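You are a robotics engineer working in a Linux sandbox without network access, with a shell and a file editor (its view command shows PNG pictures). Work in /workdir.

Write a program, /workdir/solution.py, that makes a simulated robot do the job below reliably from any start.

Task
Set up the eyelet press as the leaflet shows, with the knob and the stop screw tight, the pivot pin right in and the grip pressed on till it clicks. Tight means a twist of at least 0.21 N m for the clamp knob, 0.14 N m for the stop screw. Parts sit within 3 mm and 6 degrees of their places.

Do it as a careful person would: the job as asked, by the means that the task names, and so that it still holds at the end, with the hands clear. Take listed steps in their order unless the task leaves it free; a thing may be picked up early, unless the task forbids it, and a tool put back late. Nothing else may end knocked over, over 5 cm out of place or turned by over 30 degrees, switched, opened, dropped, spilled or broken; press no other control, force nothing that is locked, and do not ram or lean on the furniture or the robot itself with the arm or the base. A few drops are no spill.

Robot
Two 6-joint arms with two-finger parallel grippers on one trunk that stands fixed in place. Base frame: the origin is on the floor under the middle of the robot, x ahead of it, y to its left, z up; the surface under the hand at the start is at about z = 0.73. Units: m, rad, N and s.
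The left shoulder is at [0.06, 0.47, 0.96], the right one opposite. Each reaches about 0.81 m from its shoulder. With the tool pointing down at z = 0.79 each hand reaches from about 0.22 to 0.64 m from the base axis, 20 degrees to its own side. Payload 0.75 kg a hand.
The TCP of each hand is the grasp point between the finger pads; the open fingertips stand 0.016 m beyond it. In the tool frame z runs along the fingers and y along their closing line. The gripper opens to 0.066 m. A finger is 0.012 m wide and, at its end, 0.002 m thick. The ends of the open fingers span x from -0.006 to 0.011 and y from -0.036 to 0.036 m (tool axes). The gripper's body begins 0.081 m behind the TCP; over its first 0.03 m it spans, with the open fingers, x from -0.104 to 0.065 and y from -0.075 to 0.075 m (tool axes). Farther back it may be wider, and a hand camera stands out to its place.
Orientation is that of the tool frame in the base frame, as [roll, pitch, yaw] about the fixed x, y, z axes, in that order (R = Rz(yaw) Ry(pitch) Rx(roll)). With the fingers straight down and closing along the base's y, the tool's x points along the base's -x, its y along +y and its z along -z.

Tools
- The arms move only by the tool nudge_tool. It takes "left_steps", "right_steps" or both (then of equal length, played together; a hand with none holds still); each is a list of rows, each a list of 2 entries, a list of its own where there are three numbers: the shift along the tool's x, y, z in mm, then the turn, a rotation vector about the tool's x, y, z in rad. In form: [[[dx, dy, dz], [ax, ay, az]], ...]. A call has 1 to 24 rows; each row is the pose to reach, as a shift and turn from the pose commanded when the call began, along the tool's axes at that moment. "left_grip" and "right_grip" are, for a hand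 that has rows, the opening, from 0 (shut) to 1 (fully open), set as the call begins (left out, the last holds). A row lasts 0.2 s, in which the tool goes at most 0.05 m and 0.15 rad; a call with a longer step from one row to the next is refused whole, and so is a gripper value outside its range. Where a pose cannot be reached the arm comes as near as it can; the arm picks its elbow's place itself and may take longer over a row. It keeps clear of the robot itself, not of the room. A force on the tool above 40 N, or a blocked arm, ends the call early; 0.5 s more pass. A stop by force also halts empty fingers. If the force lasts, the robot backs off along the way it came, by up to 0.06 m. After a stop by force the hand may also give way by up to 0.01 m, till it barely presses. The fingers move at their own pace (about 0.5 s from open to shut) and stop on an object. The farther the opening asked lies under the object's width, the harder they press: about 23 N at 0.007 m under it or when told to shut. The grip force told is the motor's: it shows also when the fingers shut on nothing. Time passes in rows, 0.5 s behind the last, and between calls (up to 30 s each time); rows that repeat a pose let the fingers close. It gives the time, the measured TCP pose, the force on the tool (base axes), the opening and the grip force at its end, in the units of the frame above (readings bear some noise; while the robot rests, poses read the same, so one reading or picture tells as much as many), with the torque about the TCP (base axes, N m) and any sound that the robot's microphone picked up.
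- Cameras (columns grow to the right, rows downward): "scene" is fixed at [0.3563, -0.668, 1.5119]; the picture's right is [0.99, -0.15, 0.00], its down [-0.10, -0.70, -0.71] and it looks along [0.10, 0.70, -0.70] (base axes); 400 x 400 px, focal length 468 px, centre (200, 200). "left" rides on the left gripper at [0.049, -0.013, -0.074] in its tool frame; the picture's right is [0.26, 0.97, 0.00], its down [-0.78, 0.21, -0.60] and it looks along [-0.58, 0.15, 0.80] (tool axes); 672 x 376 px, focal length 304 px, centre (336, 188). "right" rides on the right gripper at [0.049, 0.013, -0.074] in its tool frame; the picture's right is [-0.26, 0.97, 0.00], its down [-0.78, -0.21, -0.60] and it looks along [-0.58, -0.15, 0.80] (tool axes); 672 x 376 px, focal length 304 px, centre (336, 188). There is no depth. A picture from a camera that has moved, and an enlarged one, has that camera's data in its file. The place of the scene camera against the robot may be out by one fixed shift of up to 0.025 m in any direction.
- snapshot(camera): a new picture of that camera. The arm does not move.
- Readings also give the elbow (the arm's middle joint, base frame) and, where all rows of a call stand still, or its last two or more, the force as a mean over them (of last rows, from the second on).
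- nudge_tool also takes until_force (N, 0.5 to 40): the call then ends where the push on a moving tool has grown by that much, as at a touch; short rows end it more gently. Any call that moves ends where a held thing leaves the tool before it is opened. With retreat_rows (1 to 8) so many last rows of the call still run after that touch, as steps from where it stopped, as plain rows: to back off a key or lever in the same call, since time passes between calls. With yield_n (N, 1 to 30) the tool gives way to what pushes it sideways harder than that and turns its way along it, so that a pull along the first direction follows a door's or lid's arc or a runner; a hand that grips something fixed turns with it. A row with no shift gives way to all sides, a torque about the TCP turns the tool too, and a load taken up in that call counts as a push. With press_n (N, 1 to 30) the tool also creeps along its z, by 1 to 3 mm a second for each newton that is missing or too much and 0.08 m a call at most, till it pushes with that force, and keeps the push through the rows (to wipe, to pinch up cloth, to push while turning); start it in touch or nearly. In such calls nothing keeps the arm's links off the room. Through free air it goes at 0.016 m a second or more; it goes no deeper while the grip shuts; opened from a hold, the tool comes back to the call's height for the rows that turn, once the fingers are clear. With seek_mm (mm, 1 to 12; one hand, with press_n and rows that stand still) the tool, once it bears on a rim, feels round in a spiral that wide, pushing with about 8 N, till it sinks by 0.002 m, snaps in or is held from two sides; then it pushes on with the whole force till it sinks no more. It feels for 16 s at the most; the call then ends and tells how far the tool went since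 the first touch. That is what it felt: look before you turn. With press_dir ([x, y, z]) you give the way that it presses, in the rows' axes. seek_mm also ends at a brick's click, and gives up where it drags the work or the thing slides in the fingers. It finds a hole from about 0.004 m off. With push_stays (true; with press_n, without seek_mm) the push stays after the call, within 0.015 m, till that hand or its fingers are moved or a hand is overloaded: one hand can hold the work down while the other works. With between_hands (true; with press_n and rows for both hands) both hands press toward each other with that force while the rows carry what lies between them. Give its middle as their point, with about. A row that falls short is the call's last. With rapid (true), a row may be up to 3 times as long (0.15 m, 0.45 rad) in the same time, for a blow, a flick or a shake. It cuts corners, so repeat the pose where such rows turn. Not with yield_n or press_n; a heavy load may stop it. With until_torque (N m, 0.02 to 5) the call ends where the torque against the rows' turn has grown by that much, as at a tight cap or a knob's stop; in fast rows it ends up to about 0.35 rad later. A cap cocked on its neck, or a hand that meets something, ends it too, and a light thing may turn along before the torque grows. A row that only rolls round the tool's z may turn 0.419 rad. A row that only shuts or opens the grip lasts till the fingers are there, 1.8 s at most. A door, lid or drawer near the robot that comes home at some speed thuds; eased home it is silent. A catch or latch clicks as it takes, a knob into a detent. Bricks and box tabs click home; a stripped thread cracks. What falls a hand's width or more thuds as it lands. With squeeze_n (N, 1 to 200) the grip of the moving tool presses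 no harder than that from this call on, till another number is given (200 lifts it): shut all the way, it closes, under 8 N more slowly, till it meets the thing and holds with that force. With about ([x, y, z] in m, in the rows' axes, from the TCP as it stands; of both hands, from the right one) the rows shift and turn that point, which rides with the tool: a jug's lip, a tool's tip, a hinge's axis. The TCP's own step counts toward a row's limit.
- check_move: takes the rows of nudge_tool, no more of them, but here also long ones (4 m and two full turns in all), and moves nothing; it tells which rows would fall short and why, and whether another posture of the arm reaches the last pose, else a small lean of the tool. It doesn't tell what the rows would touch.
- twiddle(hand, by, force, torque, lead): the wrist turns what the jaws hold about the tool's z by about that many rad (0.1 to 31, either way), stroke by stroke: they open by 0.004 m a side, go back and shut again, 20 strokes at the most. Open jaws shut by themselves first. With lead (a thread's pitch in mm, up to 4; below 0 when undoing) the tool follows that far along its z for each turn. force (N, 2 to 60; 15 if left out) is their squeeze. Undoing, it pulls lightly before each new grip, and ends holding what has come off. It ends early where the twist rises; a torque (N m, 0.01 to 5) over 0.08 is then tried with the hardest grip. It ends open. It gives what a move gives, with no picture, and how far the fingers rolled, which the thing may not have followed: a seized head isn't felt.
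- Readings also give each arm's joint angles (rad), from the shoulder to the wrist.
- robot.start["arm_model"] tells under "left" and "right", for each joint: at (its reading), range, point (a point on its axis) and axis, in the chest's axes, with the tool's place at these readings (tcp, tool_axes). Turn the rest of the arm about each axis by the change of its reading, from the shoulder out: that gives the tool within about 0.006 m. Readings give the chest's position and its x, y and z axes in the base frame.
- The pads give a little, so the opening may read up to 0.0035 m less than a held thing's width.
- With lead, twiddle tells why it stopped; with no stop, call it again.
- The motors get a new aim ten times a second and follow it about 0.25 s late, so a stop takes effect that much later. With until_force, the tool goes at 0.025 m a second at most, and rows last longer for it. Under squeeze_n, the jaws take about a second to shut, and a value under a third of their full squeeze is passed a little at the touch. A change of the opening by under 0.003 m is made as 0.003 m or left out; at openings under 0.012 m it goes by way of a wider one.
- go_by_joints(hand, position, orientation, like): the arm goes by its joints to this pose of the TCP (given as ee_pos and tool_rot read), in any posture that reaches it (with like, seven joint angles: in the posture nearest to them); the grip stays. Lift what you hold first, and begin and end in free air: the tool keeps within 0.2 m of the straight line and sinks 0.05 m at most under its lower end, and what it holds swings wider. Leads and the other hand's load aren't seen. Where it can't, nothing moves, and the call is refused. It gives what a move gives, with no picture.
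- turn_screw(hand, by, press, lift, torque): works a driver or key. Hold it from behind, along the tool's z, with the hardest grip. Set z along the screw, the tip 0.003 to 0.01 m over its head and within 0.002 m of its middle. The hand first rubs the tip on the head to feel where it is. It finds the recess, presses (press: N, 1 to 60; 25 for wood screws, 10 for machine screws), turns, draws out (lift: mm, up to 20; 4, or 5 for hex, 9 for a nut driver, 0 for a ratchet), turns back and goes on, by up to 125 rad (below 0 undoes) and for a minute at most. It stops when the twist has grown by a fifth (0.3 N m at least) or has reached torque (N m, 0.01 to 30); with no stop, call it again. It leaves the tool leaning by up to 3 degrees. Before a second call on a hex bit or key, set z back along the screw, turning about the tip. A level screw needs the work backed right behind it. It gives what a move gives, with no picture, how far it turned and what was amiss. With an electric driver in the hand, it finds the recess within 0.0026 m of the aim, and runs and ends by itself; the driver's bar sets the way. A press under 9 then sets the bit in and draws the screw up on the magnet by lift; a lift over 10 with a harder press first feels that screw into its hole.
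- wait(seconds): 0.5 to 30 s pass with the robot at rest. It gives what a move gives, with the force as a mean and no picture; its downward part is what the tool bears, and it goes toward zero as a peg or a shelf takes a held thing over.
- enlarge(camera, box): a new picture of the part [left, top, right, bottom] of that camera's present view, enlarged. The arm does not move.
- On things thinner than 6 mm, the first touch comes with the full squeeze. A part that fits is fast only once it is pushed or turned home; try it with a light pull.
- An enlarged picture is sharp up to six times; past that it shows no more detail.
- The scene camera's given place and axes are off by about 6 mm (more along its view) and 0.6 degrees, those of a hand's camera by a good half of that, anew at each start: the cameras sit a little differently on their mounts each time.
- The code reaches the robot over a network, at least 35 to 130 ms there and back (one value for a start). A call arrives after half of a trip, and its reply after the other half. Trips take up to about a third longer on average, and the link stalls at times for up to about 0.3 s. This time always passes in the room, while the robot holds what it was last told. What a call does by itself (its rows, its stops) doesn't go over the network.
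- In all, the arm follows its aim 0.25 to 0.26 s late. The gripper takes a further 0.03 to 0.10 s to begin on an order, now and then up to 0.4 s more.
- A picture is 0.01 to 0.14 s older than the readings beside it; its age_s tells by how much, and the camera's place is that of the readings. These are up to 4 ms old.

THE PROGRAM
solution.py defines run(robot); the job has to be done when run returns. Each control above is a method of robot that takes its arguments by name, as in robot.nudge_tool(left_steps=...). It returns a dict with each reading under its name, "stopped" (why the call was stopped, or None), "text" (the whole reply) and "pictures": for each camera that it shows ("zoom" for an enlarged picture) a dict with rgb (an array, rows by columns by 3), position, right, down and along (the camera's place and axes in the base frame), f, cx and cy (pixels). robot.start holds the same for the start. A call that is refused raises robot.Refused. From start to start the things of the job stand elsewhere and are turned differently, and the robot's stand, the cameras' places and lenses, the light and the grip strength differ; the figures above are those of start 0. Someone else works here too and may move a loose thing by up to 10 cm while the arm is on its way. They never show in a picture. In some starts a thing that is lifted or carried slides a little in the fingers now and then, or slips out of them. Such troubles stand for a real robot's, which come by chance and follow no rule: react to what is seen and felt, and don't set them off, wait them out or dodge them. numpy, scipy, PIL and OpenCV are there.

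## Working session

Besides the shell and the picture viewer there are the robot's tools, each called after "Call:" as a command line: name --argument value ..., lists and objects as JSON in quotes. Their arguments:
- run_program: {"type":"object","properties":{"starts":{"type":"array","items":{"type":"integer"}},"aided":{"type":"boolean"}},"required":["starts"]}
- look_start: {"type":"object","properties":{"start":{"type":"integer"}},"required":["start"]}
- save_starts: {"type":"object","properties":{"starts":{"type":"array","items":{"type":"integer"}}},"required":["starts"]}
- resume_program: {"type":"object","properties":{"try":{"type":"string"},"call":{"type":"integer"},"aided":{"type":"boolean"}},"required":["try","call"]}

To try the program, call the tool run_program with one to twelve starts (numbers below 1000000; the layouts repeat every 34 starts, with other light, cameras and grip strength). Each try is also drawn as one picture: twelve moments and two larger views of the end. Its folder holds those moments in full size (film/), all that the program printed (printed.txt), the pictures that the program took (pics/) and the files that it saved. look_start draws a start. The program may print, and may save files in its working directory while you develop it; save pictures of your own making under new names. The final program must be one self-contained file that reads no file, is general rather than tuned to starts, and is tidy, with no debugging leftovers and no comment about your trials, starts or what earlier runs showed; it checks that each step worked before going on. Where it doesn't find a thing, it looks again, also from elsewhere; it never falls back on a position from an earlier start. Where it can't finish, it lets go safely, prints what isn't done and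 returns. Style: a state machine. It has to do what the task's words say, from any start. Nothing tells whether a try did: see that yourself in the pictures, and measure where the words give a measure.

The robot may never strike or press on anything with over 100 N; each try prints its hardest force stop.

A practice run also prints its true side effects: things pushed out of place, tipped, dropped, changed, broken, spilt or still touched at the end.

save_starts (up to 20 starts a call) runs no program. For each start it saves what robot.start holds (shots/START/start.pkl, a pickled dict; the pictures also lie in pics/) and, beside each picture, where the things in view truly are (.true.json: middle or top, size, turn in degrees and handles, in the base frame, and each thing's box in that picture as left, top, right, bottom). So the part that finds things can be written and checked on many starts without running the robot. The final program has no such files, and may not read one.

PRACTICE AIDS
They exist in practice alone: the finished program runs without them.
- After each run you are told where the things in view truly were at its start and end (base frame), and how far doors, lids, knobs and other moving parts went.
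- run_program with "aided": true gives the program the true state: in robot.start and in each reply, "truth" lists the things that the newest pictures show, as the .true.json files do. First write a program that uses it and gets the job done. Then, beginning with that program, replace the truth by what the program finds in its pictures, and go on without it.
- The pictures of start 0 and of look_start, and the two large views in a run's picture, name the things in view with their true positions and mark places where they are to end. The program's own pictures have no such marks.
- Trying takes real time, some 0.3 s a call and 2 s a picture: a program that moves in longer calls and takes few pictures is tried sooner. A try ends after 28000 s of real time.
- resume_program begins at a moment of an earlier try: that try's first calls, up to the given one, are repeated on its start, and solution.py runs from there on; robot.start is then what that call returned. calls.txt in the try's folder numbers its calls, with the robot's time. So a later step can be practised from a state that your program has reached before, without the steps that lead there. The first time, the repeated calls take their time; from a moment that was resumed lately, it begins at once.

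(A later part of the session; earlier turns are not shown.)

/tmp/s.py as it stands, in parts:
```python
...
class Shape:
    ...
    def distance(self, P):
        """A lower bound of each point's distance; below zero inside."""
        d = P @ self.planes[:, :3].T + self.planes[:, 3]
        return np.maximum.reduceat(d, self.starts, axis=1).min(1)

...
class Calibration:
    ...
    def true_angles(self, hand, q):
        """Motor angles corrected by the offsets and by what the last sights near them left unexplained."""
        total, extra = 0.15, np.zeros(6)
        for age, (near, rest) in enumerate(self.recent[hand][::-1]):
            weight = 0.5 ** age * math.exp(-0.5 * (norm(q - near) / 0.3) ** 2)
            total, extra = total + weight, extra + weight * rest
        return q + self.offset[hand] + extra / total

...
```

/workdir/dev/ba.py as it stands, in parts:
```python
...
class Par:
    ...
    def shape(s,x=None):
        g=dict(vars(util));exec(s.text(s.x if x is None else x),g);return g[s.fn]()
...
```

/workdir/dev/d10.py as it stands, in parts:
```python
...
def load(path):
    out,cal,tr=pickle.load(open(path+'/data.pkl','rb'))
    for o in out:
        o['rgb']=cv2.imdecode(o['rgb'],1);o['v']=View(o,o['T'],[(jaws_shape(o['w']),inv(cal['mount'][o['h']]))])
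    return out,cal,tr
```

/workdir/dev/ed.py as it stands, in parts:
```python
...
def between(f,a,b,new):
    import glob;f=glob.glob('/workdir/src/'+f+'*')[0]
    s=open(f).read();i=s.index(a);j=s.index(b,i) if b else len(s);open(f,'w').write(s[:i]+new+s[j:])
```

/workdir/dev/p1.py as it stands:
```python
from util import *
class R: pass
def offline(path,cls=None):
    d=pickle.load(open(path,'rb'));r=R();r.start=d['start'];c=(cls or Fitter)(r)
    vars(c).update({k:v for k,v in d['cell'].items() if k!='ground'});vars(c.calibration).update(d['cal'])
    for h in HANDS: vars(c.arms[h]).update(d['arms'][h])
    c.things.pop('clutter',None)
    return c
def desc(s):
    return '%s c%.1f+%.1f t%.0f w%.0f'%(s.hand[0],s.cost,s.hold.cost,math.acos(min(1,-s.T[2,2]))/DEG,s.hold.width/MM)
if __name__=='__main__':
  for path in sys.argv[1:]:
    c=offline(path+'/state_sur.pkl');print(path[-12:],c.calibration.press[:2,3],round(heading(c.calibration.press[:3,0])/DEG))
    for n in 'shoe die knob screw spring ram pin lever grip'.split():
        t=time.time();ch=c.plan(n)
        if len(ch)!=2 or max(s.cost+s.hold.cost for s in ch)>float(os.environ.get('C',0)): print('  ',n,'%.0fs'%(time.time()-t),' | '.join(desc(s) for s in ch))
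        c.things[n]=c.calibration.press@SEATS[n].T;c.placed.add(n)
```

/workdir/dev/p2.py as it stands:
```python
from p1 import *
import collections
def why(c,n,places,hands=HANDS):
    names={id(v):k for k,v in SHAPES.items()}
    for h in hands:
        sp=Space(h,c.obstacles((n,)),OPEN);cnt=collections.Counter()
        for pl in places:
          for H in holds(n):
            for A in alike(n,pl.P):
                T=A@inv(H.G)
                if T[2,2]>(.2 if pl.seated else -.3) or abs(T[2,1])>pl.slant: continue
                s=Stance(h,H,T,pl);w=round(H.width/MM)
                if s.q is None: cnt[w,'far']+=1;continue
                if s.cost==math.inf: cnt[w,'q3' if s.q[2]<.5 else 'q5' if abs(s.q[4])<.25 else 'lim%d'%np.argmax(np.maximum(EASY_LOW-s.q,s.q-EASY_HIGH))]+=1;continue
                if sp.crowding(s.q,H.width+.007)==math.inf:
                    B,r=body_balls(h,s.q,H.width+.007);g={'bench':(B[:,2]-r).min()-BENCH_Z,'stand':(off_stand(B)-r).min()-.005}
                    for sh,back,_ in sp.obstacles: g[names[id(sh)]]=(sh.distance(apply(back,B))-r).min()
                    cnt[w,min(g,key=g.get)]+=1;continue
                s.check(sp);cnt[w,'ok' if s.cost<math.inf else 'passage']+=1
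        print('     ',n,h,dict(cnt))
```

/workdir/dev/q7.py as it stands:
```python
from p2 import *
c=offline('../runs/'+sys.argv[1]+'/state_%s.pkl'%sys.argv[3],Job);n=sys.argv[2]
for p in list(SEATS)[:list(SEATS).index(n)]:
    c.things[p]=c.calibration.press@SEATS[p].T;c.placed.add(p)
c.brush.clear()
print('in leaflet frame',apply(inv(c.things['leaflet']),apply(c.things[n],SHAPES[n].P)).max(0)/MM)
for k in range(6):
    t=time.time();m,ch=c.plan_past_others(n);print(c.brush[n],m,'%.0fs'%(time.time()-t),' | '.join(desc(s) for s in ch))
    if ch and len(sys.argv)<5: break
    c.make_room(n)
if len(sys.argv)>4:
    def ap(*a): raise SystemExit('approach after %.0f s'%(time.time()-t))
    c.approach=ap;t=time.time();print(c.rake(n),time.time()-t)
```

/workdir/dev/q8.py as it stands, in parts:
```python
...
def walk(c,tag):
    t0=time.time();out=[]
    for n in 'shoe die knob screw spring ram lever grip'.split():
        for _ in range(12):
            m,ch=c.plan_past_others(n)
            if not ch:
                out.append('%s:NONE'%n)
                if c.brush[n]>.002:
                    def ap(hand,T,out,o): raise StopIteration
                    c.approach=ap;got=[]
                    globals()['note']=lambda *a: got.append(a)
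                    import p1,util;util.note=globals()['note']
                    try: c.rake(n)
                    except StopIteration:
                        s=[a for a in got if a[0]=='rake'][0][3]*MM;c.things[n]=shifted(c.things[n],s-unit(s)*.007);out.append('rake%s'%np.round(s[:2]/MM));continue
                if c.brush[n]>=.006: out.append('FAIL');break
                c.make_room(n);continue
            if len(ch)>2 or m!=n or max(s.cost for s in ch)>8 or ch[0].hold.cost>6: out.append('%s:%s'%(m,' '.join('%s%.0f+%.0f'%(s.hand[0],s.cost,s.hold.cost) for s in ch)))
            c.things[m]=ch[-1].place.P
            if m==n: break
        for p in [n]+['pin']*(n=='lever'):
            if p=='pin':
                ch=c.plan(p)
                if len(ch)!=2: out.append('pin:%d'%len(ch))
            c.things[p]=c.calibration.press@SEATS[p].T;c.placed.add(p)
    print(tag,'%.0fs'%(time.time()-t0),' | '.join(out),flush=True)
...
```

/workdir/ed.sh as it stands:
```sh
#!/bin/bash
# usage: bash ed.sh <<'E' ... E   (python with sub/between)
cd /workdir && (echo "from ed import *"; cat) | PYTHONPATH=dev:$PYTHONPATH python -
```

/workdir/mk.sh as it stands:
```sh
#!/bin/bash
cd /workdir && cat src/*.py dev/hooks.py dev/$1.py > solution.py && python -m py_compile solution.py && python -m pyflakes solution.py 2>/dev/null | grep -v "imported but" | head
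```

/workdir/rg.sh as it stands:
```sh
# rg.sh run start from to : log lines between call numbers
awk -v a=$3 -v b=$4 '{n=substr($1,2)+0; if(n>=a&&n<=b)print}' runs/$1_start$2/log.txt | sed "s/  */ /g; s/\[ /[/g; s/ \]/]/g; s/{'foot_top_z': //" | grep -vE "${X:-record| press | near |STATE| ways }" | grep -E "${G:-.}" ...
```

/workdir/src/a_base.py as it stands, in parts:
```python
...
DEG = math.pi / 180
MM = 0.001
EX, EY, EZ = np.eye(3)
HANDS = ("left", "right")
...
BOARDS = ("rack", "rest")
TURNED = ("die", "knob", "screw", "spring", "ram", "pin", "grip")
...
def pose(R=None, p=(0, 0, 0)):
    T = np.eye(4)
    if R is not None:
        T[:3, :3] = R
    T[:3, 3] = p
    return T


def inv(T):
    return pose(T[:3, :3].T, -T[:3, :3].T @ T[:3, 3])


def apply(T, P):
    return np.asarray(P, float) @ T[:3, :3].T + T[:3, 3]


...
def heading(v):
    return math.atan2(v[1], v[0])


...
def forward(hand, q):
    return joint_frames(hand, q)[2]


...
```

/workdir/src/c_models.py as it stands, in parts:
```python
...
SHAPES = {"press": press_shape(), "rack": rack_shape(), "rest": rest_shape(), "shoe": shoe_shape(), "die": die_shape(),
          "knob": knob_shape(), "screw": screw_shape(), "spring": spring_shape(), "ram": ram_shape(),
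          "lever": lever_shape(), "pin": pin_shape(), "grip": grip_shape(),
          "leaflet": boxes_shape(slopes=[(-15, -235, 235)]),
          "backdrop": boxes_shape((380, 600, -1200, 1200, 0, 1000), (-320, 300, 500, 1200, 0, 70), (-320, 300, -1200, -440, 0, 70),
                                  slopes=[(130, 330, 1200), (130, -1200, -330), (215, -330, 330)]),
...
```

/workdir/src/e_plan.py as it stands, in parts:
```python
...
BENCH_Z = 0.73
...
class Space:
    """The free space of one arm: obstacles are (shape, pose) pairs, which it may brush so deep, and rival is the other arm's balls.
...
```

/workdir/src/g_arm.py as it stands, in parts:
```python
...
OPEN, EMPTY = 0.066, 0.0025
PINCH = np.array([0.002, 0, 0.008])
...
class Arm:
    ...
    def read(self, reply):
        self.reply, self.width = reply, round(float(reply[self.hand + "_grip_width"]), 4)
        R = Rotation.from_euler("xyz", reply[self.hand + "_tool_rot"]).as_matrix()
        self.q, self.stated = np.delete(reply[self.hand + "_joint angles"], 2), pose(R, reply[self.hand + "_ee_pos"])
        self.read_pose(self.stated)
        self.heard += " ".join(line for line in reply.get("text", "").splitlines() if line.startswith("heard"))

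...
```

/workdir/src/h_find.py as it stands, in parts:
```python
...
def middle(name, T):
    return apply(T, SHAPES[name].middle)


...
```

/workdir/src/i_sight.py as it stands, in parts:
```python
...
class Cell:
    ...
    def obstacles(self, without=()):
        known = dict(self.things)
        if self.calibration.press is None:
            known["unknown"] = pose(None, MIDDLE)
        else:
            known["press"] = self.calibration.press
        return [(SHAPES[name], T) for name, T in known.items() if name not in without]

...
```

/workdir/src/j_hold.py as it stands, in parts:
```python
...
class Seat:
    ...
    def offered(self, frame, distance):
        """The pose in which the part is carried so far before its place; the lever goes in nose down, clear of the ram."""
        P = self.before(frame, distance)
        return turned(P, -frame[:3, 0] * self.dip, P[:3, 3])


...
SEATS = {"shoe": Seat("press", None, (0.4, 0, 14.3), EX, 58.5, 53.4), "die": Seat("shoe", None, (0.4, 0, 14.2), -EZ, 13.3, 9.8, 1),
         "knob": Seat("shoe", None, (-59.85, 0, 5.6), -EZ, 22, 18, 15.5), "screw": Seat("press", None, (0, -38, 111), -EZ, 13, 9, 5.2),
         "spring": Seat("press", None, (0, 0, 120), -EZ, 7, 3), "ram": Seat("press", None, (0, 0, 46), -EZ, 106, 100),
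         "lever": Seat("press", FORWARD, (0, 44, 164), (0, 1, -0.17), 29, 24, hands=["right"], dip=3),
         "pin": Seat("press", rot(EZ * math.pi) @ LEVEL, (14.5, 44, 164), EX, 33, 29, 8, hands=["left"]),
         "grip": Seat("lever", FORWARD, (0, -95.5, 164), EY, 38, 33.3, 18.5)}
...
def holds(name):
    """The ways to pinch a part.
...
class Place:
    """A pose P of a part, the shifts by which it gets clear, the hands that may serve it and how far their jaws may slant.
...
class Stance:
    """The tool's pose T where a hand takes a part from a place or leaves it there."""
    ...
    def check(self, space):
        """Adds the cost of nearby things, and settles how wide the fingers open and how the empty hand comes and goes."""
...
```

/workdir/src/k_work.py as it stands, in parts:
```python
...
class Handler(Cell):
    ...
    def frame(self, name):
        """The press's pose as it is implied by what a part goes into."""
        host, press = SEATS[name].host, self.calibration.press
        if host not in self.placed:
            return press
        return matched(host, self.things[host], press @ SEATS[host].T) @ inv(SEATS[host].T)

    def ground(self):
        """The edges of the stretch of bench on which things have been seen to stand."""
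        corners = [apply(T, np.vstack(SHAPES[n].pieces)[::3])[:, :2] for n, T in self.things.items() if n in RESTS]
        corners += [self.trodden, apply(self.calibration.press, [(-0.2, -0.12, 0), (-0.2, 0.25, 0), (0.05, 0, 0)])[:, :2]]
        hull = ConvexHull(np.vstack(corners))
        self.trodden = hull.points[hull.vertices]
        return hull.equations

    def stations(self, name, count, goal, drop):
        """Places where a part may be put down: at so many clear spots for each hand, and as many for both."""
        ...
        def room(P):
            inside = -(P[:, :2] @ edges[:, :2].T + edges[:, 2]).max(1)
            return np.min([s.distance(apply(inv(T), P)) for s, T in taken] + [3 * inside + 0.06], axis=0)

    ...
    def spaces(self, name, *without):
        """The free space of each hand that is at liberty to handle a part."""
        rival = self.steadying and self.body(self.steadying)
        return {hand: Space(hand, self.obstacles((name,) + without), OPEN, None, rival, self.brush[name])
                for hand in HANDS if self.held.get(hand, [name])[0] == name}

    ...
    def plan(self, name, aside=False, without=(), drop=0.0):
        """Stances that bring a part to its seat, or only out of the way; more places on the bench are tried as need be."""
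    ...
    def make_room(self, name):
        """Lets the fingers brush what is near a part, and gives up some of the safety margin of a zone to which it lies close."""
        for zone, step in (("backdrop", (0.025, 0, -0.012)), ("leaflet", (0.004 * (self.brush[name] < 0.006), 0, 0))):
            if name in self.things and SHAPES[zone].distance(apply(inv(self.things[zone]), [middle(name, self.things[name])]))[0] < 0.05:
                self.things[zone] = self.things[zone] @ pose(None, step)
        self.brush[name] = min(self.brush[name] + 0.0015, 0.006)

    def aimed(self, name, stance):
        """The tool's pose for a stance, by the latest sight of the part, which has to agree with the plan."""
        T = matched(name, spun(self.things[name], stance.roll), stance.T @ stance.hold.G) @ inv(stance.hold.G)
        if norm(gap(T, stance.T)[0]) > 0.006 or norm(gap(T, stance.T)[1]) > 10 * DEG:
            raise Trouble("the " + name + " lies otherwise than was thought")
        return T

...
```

```bash
cd /workdir/dev; python - <<'E'
from p2 import *
np.set_printoptions(precision=4)
c=offline('../runs/069_start260/state_end.pkl',Job)
print(c.brush,c.held, c.booked)
s=SEATS['shoe'];fr=c.calibration.press
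for rel in (.015,.02,.025):
    out=fr[:3,:3]@s.way*(rel-s.entry)
    pl=Place(s.offered(fr,rel),[out,out+EZ*.02],s.hands,slant=2,seated=True)
    for h in HANDS:
        sp=c.spaces('shoe')[h]
        for H in holds('shoe'):
            T=pl.P@inv(H.G);st=Stance(h,H,T,pl)
            if st.cost<math.inf:
                st.check(sp)
                if st.cost<math.inf: print(rel,desc(st),np.round(inv(H.G)[:3,3]/MM),np.round(T[:3,2],2),np.round(T[:3,0],1))
print([desc(s) for s in c.plan('shoe')])
E
sed -n 200,222p ../src/j_hold.py; grep -n "STARTED" ../src/*.py | cut -c1-190
```

```text
Counter({'shoe': 0.006}) {} {}
0.015 l c7.8+1.2 t10 w30 [-35.   0.  21.] [ 0.17 -0.   -0.98] [-1.   0.  -0.2]
0.015 r c7.1+1.2 t10 w30 [-35.   0.  21.] [ 0.17 -0.   -0.98] [-1.   0.  -0.2]
0.02 l c9.5+1.2 t0 w30 [-48.   0.  19.] [ 0. -0. -1.] [-1.  0. -0.]
0.02 l c9.8+7.2 t5 w30 [-63.   0.  20.] [ 0.09 -0.   -1.  ] [ 1.  -0.   0.1]
0.02 l c7.5+1.2 t10 w30 [-35.   0.  21.] [ 0.17 -0.   -0.98] [-1.   0.  -0.2]
0.02 r c7.1+1.2 t0 w30 [-48.   0.  19.] [ 0. -0. -1.] [-1.  0. -0.]
0.02 r c9.4+7.2 t5 w30 [-63.   0.  20.] [ 0.09 -0.   -1.  ] [ 1.  -0.   0.1]
0.02 r c7.1+1.2 t10 w30 [-35.   0.  21.] [ 0.17 -0.   -0.98] [-1.   0.  -0.2]
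0.025 l c8.8+1.2 t0 w30 [-48.   0.  19.] [ 0. -0. -1.] [-1.  0. -0.]
0.025 l c4.8+7.2 t5 w30 [-63.   0.  20.] [ 0.09 -0.   -1.  ] [ 1.  -0.   0.1]
0.025 l c7.4+1.2 t10 w30 [-35.   0.  21.] [ 0.17 -0.   -0.98] [-1.   0.  -0.2]
0.025 l c8.4+1.2 t5 w30 [-34.   0.  20.] [ 0.09 -0.   -1.  ] [-1.   0.  -0.1]
0.025 l c5.7+2.3 t20 w30 [-22.   0.  21.] [ 0.34 -0.   -0.94] [-0.9  0.  -0.3]
0.025 l c7.1+2.2 t15 w30 [-21.   0.  21.] [ 0.26 -0.   -0.97] [-1.   0.  -0.3]
0.025 r c7.1+1.2 t0 w30 [-48.   0.  19.] [ 0. -0. -1.] [-1.  0. -0.]
0.025 r c4.6+7.2 t5 w30 [-63.   0.  20.] [ 0.09 -0.   -1.  ] [ 1.  -0.   0.1]
0.025 r c7.1+1.2 t10 w30 [-35.   0.  21.] [ 0.17 -0.   -0.98] [-1.   0.  -0.2]
0.025 r c7.0+1.2 t5 w30 [-34.   0.  20.] [ 0.09 -0.   -1.  ] [-1.   0.  -0.1]
0.025 r c5.7+2.3 t20 w30 [-22.   0.  21.] [ 0.34 -0.   -0.94] [-0.9  0.  -0.3]
0.025 r c6.6+2.2 t15 w30 [-21.   0.  21.] [ 0.26 -0.   -0.97] [-1.   0.  -0.3]
[]
        for _ in range(3):
            in_hand.append(((lying[-1] + onward)[:, None] + costs[source]).min(0) + fees)
            lying.append((in_hand[-1] + costs).min(1))
        total, moves, place = min((lying[n][i], n, i) for n in range(4) for i in np.flatnonzero(onward))
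        if total == math.inf:
            return total, []
        cells = []
        for n in range(moves, -1, -1):
            k = (in_hand[n] + costs[place]).argmin()
            cells.append((place, k))
            place = (lying[n - 1] + onward + costs[source, k]).argmin() if n else 0
            cells += [(source[place], k)] * bool(n or not held)
        cell = next((cell for cell in cells[-1:] + cells if not table[cell][0].checked), None)
        if cell is None:
            return total, [table[cell][0] for cell in cells[::-1]]
        table[cell][0].check(spaces[grips[cell[1]][0]])
        table[cell].sort(key=lambda stance: stance.cost)
        costs[cell] = table[cell][0].cost


def best_sweep(name, P, spaces):
    """The stances, in clockwise order, of the longest easy stroke that turns a part which stands at P."""
    best = (math.inf, [])
../src/k_work.py:11:STARTED = 0.015
../src/k_work.py:101:        release = STARTED if name == "shoe" and frame[0, 3] < STAND_X + 0.215 else seat.release
../src/n_job.py:198:        for force in () if self.part == "shoe" and self.release(stance) > STARTED / 2 else PUSHES.get(self.part, ()):
```

```bash
cd /workdir/dev; python - <<'E'
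from p2 import *
np.set_printoptions(precision=3)
c=offline('../runs/069_start260/state_end.pkl',Job)
print([desc(s) for s in c.plan('shoe',aside=True)])
st=c.stations('shoe',4,False,0);print(len(st),sorted({tuple(np.round(middle('shoe',p.P)[:2],2).tolist()) for p in st}))
print({n:np.round(middle(n,T),3).tolist() for n,T in c.things.items() if n in SEATS or n in BOARDS})
print(c.placed, c.frame('shoe')[:3,3])
E
```

```text
[]
0 []
{'rest': [0.288, -0.256, 0.742], 'lever': [0.328, -0.265, 0.762], 'pin': [0.278, -0.188, 0.755], 'grip': [0.245, -0.287, 0.759], 'rack': [0.317, 0.206, 0.751], 'ram': [0.38, 0.233, 0.797], 'shoe': [0.226, 0.09, 0.735], 'screw': [0.323, 0.108, 0.741], 'knob': [0.47, 0.212, 0.743], 'spring': [0.274, 0.257, 0.755], 'die': [0.281, -0.001, 0.742]}
set() [ 0.366 -0.072  0.73 ]
```

```bash
cd /workdir/dev; python - <<'E'
from p2 import *
np.set_printoptions(precision=3)
for r,w in (('069_start260','end'),('069_start260','sur'),('066_start22','sur')):
    c=offline('../runs/%s/state_%s.pkl'%(r,w),Job)
    st=c.stations('shoe',4,False,0);print(len(st),sorted({tuple(np.round(middle('shoe',p.P)[:2],2).tolist()) for p in st}), c.things['leaflet'][:2,3], heading(c.things['leaflet'][:3,0])/DEG)
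c=offline('../runs/069_start260/state_end.pkl',Job)
taken=c.obstacles(['shoe']);edges=c.ground()
for x in np.arange(.6,.19,-.02):
    P=np.array([(x,y,BENCH_Z+.005) for y in np.arange(.5,-.5,-.02)])
    inside=-(P[:,:2]@edges[:,:2].T+edges[:,2]).max(1)
    d=np.min([s.distance(apply(inv(T),P)) for s,T in taken],axis=0)
    print('%.2f'%x,''.join('#' if a<.008 else '.' if 3*b+.06<.008 else str(min(9,int(a*100))) for a,b in zip(d,inside)))
E
```

```text
0 [] [ 0.436 -0.102] 1.9757178590163746
0 [] [ 0.436 -0.102] 1.9757178590163746
0 [] [ 0.436 -0.102] 1.9225492170844853
0.60 ##################################################
0.58 ##################################################
0.56 #############.....#########################..#####
0.54 #############.....#########################..#####
0.52 #############.....#########################..#####
0.50 #############.1...#########################..#####
0.48 ####.........1#012#########################.......
0.46 ####.........2##12#########################.......
0.44 ####........221122#########################.......
0.42 ####........##0000####################............
0.40 ####........######11111#########121...............
0.38 ####........######13332#########11##0.............
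0.36 ####........######12132#########10#####...........
0.34 ####.......2######10#12#########1#########........
0.32 ####.......1######1##12#########1###########......
0.30 ####.......1######1112321#1####2#############.....
0.28 ####.......1######1223420#00###1############......
0.26 ####.......1######13454211122221############......
0.24 ####.......1######1356532223443221#########.......
0.22 ####........######1357654445665433211######.......
0.20 ####.........222222357766666777655433210###.......
```

View /workdir/runs/069_start260/film.png

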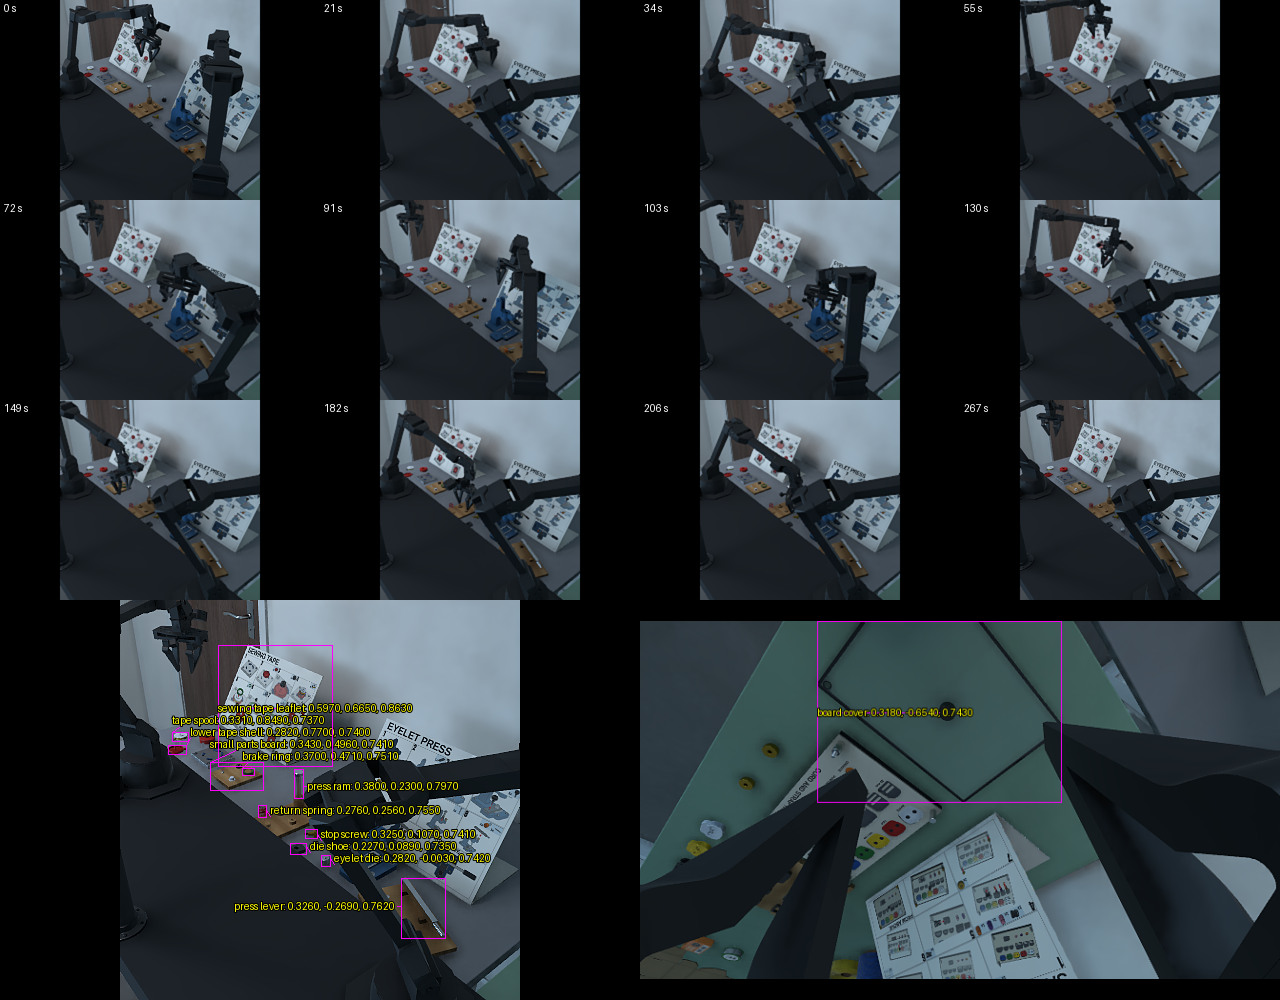

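```bash
cd /workdir && bash ed.sh <<'E'
sub('k_','''for x in np.arange(0.28, 0.62, 0.01) for y in np.arange(-0.4, 0.45, 0.01)])
        tight = np.maximum(0.07 + shape.radius - room(cells), 0) ** 2 * 40 + np.maximum(0.33 - cells[:, 0], 0)
''','''for x in np.arange(0.22, 0.62, 0.01) for y in np.arange(-0.4, 0.45, 0.01)])
        tight = np.maximum(0.07 + shape.radius - room(cells), 0) ** 2 * 40 + np.interp(cells[:, 0], (0.22, 0.28, 0.33), (0.2, 0.05, 0))
''')
E
./mk.sh t10; cd dev; python - <<'E'
from p2 import *
np.set_printoptions(precision=3)
for r,w in (('069_start260','end'),('066_start22','sur')):
    c=offline('../runs/%s/state_%s.pkl'%(r,w),Job)
    st=c.stations('shoe',4,False,0);print(len(st),collections.Counter([tuple(np.round(middle('shoe',p.P)[:2],2).tolist()) for p in st]))
    if w=='end': print([desc(s) for s in c.plan('shoe')])
E
cd ..; W=140 X="record| press | near | ways " bash rg.sh 069 256 636 660
```

```text
36 Counter({(0.22, 0.08): 12, (0.22, -0.07): 12, (0.22, 0.0): 6, (0.22, -0.13): 6})
[]
26 Counter({(0.26, 0.01): 12, (0.22, -0.07): 12, (0.22, -0.14): 2})
[638] seated ram 0.775 349 0.828 5 [-0.27 0.63 -0.36] [0.15 0.19 -0.] 0.432
[638] TRUE ram [3.61 -3.75 99.9] yaw -175.0 tilt 0 
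[638] STATE choosing ram
[638] STATE fetching lever
[638] PLAN pin l c3.0+1.0 t0 | l c0.9+1.0 t45
[649] at part [0.08 1.22 0.17]
[650] gripped pin 16.6 33
[652] inspect pin 0.757 269 [-0.73 -0.32 0.47] [-0. -0.35 1.68] 16.6
[652] STATE choosing lever
[652] STATE fetching lever
[652] PLAN lever r c0.4+0.2 t30 | r c0.1+0.2 t27
[653] STOPPED nudge_tool stopped in row 8 (left hand): the held thing left the tool; the commanded pose is now the measured one
[654] TEXT ['heard: thud']
[655] TROUBLE the left arm was stopped: the held thing left the tool 
[655] STATE recovering lever
[656] STATE choosing lever
[656] STATE searching lever
```

```bash
cd /workdir && grep -n "brush" src/*.py | cut -c1-175; cat dev/stop.py; cd dev; python stop.py 069_start256 652 654 2>&1 | cut -c1-200 | head -40
```

```text
src/e_plan.py:65:    """The free space of one arm: obstacles are (shape, pose) pairs, which it may brush so deep, and rival is the other arm's balls.
src/e_plan.py:70:    def __init__(self, hand, obstacles, width, held=None, rival=None, brush=0.0):
src/e_plan.py:71:        self.hand, self.width, self.held, self.rival, self.brush, self.unbrushed = hand, width, held, rival, brush, None
src/e_plan.py:96:                gaps[-1][near] = shape.distance(apply(back, P[near])) - r[near] + self.brush * (shape is not self.unbrushed)
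src/j_hold.py:158:        space.rival, space.unbrushed = space.rival or self.place.rival, self.place.seated and SHAPES["press"]
src/k_work.py:23:        self.brush, self.pickups = collections.Counter(), {}
src/k_work.py:76:        return {hand: Space(hand, self.obstacles((name,) + without), OPEN, None, rival, self.brush[name])
src/k_work.py:92:        rolls = (0, -8, 8, -15, 15) if name == "lever" else (0, -5, 5) if name in TURNED and self.brush[name] else (0,)
src/k_work.py:144:        """Lets the fingers brush what is near a part, and gives up some of the safety margin of a zone to which it lies close."""
src/k_work.py:145:        for zone, step in (("backdrop", (0.025, 0, -0.012)), ("leaflet", (0.004 * (self.brush[name] < 0.006), 0, 0))):
src/k_work.py:148:        self.brush[name] = min(self.brush[name] + 0.0015, 0.006)
src/n_job.py:136:        if self.brush["die"] > 0.002 and "knob" in self.placed - self.secured and self.repeats["knob"] < 2:
src/n_job.py:138:        if self.brush[name] > 0.002 and not self.held and self.rake(name):
from p2 import *
run=sys.argv[1];c=offline(run+'/state_end.pkl');c0=offline(run+'/state_sur.pkl')
M=pickle.load(open(run+'/moves.pkl','rb'));names={id(v):k for k,v in SHAPES.items()}
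a,b=int(sys.argv[2]),int(sys.argv[3])
for m in M:
    if a<=m['n']<=b:
        h=m['hand'];q=c.calibration.true_angles(h,m['q']);T=forward(h,q)
        print(m['n0'],m['n'],h,m['free'],np.round(apply(T,PINCH)/MM),T[:3,2],T[:3,0],m['F'],str(m['stopped'])[:20])
Traceback (most recent call last):
  File "/workdir/dev/stop.py", line 2, in <module>
    run=sys.argv[1];c=offline(run+'/state_end.pkl');c0=offline(run+'/state_sur.pkl')
                      ~~~~~~~^^^^^^^^^^^^^^^^^^^^^^
  File "/workdir/dev/p1.py", line 4, in offline
    d=pickle.load(open(path,'rb'));r=R();r.start=d['start'];c=(cls or Fitter)(r)
                  ~~~~^^^^^^^^^^^
FileNotFoundError: [Errno 2] No such file or directory: '069_start256/state_end.pkl'
```

```bash
cd /workdir/dev; python stop.py ../runs/069_start256 649 655 2>&1 | cut -c1-200 | head; python - <<'E'
from p2 import *
import glob,re
np.set_printoptions(precision=0)
for d in sorted(glob.glob('../runs/0[5-6]*_start*')):
    if not os.path.exists(d+'/moves.pkl') or not os.path.exists(d+'/state_end.pkl'): continue
    M=pickle.load(open(d+'/moves.pkl','rb'));L=open(d+'/log.txt').read().split('\n')
    ev=[m for m in M if 'left the tool' in str(m['stopped'])]
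    if not ev: continue
    try: c=offline(d+'/state_end.pkl')
    except Exception: continue
    tm={int(l.split()[0]):float(l.split()[1]) for l in open(d+'/calls.txt')}
    for m in ev:
        g=[l for l in L if ' gripped ' in l and int(l.split(']')[0][1:])<=m['n']]
        if not g: continue
        g=g[-1];k=int(g.split(']')[0][1:]);h=m['hand'];T=forward(h,c.calibration.true_angles(h,m['q']))
        m0=[x for x in M if x['n']<=k and x['hand']==h][-1];T0=forward(h,c.calibration.true_angles(h,m0['q']))
        print(d[8:],g.split()[2],'calls',m['n']-k,'dt %.0f'%(tm.get(m['n'],0)-tm.get(k,0)),'moved',(apply(T,PINCH)-apply(T0,PINCH))/MM,'at',apply(inv(c.calibration.press)@T,PINCH)/MM,'tilt %.0f'%(math.acos(-T[2,2])/DEG))
E
```

```text
648 649 left True [283. -79. 759.] [-0.  0. -1.] [-0.91 -0.42  0.  ] [6.4, -15.8, -5.0] None
650 651 left False [284. -81. 799.] [-0.   -0.01 -1.  ] [-0.91 -0.42  0.  ] [9.4, -22.5, -4.1] None
051_start104 screw calls 3 dt 4 moved [ 2.  1. 33.] at [-156.   89.   46.] tilt 30
051_start108 shoe calls 3 dt 4 moved [-0. -2. 28.] at [-169.  132.   41.] tilt 40
051_start75 ram calls 3 dt 4 moved [ 1. -0. 35.] at [ 53. 348. 154.] tilt 70
055_start176 ram calls 3 dt 4 moved [-1.  2. 34.] at [-192.   99.   50.] tilt 17
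055_start182 screw calls 3 dt 4 moved [-0. -1. 30.] at [-70. 208.  54.] tilt 52
055_start182 screw calls 3 dt 4 moved [ 1. -0. 31.] at [-71. 198.  57.] tilt 34
056_start208 die calls 3 dt 4 moved [-3.  1. 29.] at [-84.  63.  54.] tilt 20
056_start208 ram calls 3 dt 4 moved [ 0.  1. 39.] at [-63. 312. 156.] tilt 60
056_start209 ram calls 3 dt 4 moved [-0.  1. 43.] at [ 13. 311. 159.] tilt 60
056_start211 shoe calls 3 dt 4 moved [ 1. -2. 37.] at [  91. -146.   50.] tilt 10
056_start211 ram calls 3 dt 4 moved [ 0. -0. 30.] at [ 53. 347. 148.] tilt 70
056_start211 ram calls 3 dt 4 moved [ 1.  1. 40.] at [ 53. 346. 158.] tilt 60
056_start214 die calls 3 dt 4 moved [-4.  0. 22.] at [ 67. 201.  39.] tilt 5
063_start222 shoe calls 3 dt 4 moved [ 0. -1. 31.] at [-156.   91.   43.] tilt 10
065_start24 screw calls 3 dt 3 moved [1. 8. 8.] at [ 33. 207.  40.] tilt 18
065_start27 die calls 3 dt 5 moved [ 0.  2. 35.] at [-98. 224.  49.] tilt 50
065_start27 ram calls 3 dt 4 moved [ 2.  1. 35.] at [ 69. 323. 149.] tilt 0
069_start256 screw calls 3 dt 4 moved [-1.  3. 28.] at [-53. 167.  41.] tilt 1
069_start258 ram calls 3 dt 4 moved [-1.  1. 31.] at [ 44. 330. 148.] tilt 10
```

```bash
cd /workdir && bash ed.sh <<'E'
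sub('k_','''for x in np.arange(0.22, 0.62, 0.01) for y in np.arange(-0.4, 0.45, 0.01)])
        tight = np.maximum(0.07 + shape.radius - room(cells), 0) ** 2 * 40 + np.interp(cells[:, 0], (0.22, 0.28, 0.33), (0.2, 0.05, 0))
''','''for x in np.arange(0.25, 0.62, 0.01) for y in np.arange(-0.4, 0.45, 0.01)])
        if self.impasses[name]:
            cells = np.random.default_rng(self.impasses[name]).choice(cells, len(cells) // 5)
        tight = np.maximum(0.07 + shape.radius - room(cells), 0) ** 2 * 40 + np.interp(cells[:, 0], (0.25, 0.28, 0.33), (0.17, 0.05, 0))
''')
sub('k_','''        """Places where a part may be put down: at so many clear spots for each hand, and as many for both."""''','''        """Places where a part may be put down: at so many clear spots for each hand and for both, other ones after each impasse."""''')
sub('k_','''        self.brush, self.pickups = collections.Counter(), {}
''','''        self.impasses, self.pickups = collections.Counter(), {}
''')
sub('k_','''        return {hand: Space(hand, self.obstacles((name,) + without), OPEN, None, rival, self.brush[name])''','''        return {hand: Space(hand, self.obstacles((name,) + without), OPEN, None, rival, 0.0015 * min(self.impasses[name], 4))''')
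sub('k_','''        """The free space of each hand that is at liberty to handle a part."""''','''        """The free space of each hand that is at liberty to handle a part; after impasses the fingers may brush what is near it."""''')
sub('k_','if name in TURNED and self.brush[name] else','if name in TURNED and self.impasses[name] else')
between('k_','    def make_room(self, name):','    def aimed(self','''    def make_room(self, name):
        """Counts an impasse with a part, and gives up some of the safety margin of a zone to which the part lies close."""
        self.impasses[name] += 1
        for zone, step in (("backdrop", (0.025, 0, -0.012)), ("leaflet", EX * 0.004 * (self.impasses[name] <= 4))):
            if name in self.things and SHAPES[zone].distance(apply(inv(self.things[zone]), [middle(name, self.things[name])]))[0] < 0.05:
                self.things[zone] = self.things[zone] @ pose(None, step)

''')
sub('n_','if self.brush["die"] > 0.002 and','if self.impasses["die"] > 1 and')
sub('n_','if self.brush[name] > 0.002 and','if self.impasses[name] > 1 and')
E
sed -i 's/c\.brush\.clear()/c.impasses.clear()/; s/c\.brush\[n\],m/c.impasses[n],m/' dev/q7.py; sed -i 's/c\.brush\[n\]>\.002/c.impasses[n]>1/; s/c\.brush\[n\]>=\.006/c.impasses[n]>=9/' dev/q8.py
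./mk.sh t10; cd dev; python - <<'E'
from p2 import *
c=offline('../runs/069_start260/state_end.pkl',Job)
for k in range(8):
    c.impasses['shoe']=k;t=time.time()
    print(k,[desc(s) for s in c.plan('shoe')],round(time.time()-t))
E
```

```text
0 [] 1
1 ['l c2.1+5.2 t15 w30', 'l c2.9+5.2 t15 w30', 'r c3.2+1.2 t10 w30', 'r c7.1+1.2 t10 w30'] 1
2 ['l c2.3+1.4 t30 w30', 'l c3.5+1.4 t30 w30', 'l c4.4+1.2 t10 w30', 'l c7.8+1.2 t10 w30'] 1
3 [] 1
4 ['l c2.1+1.4 t30 w30', 'l c2.9+1.4 t30 w30', 'l c4.4+1.2 t10 w30', 'l c7.8+1.2 t10 w30'] 1
5 ['l c2.1+1.4 t30 w30', 'l c5.1+1.4 t30 w30', 'r c3.4+1.2 t10 w30', 'r c7.1+1.2 t10 w30'] 1
6 [] 0
7 [] 0
```

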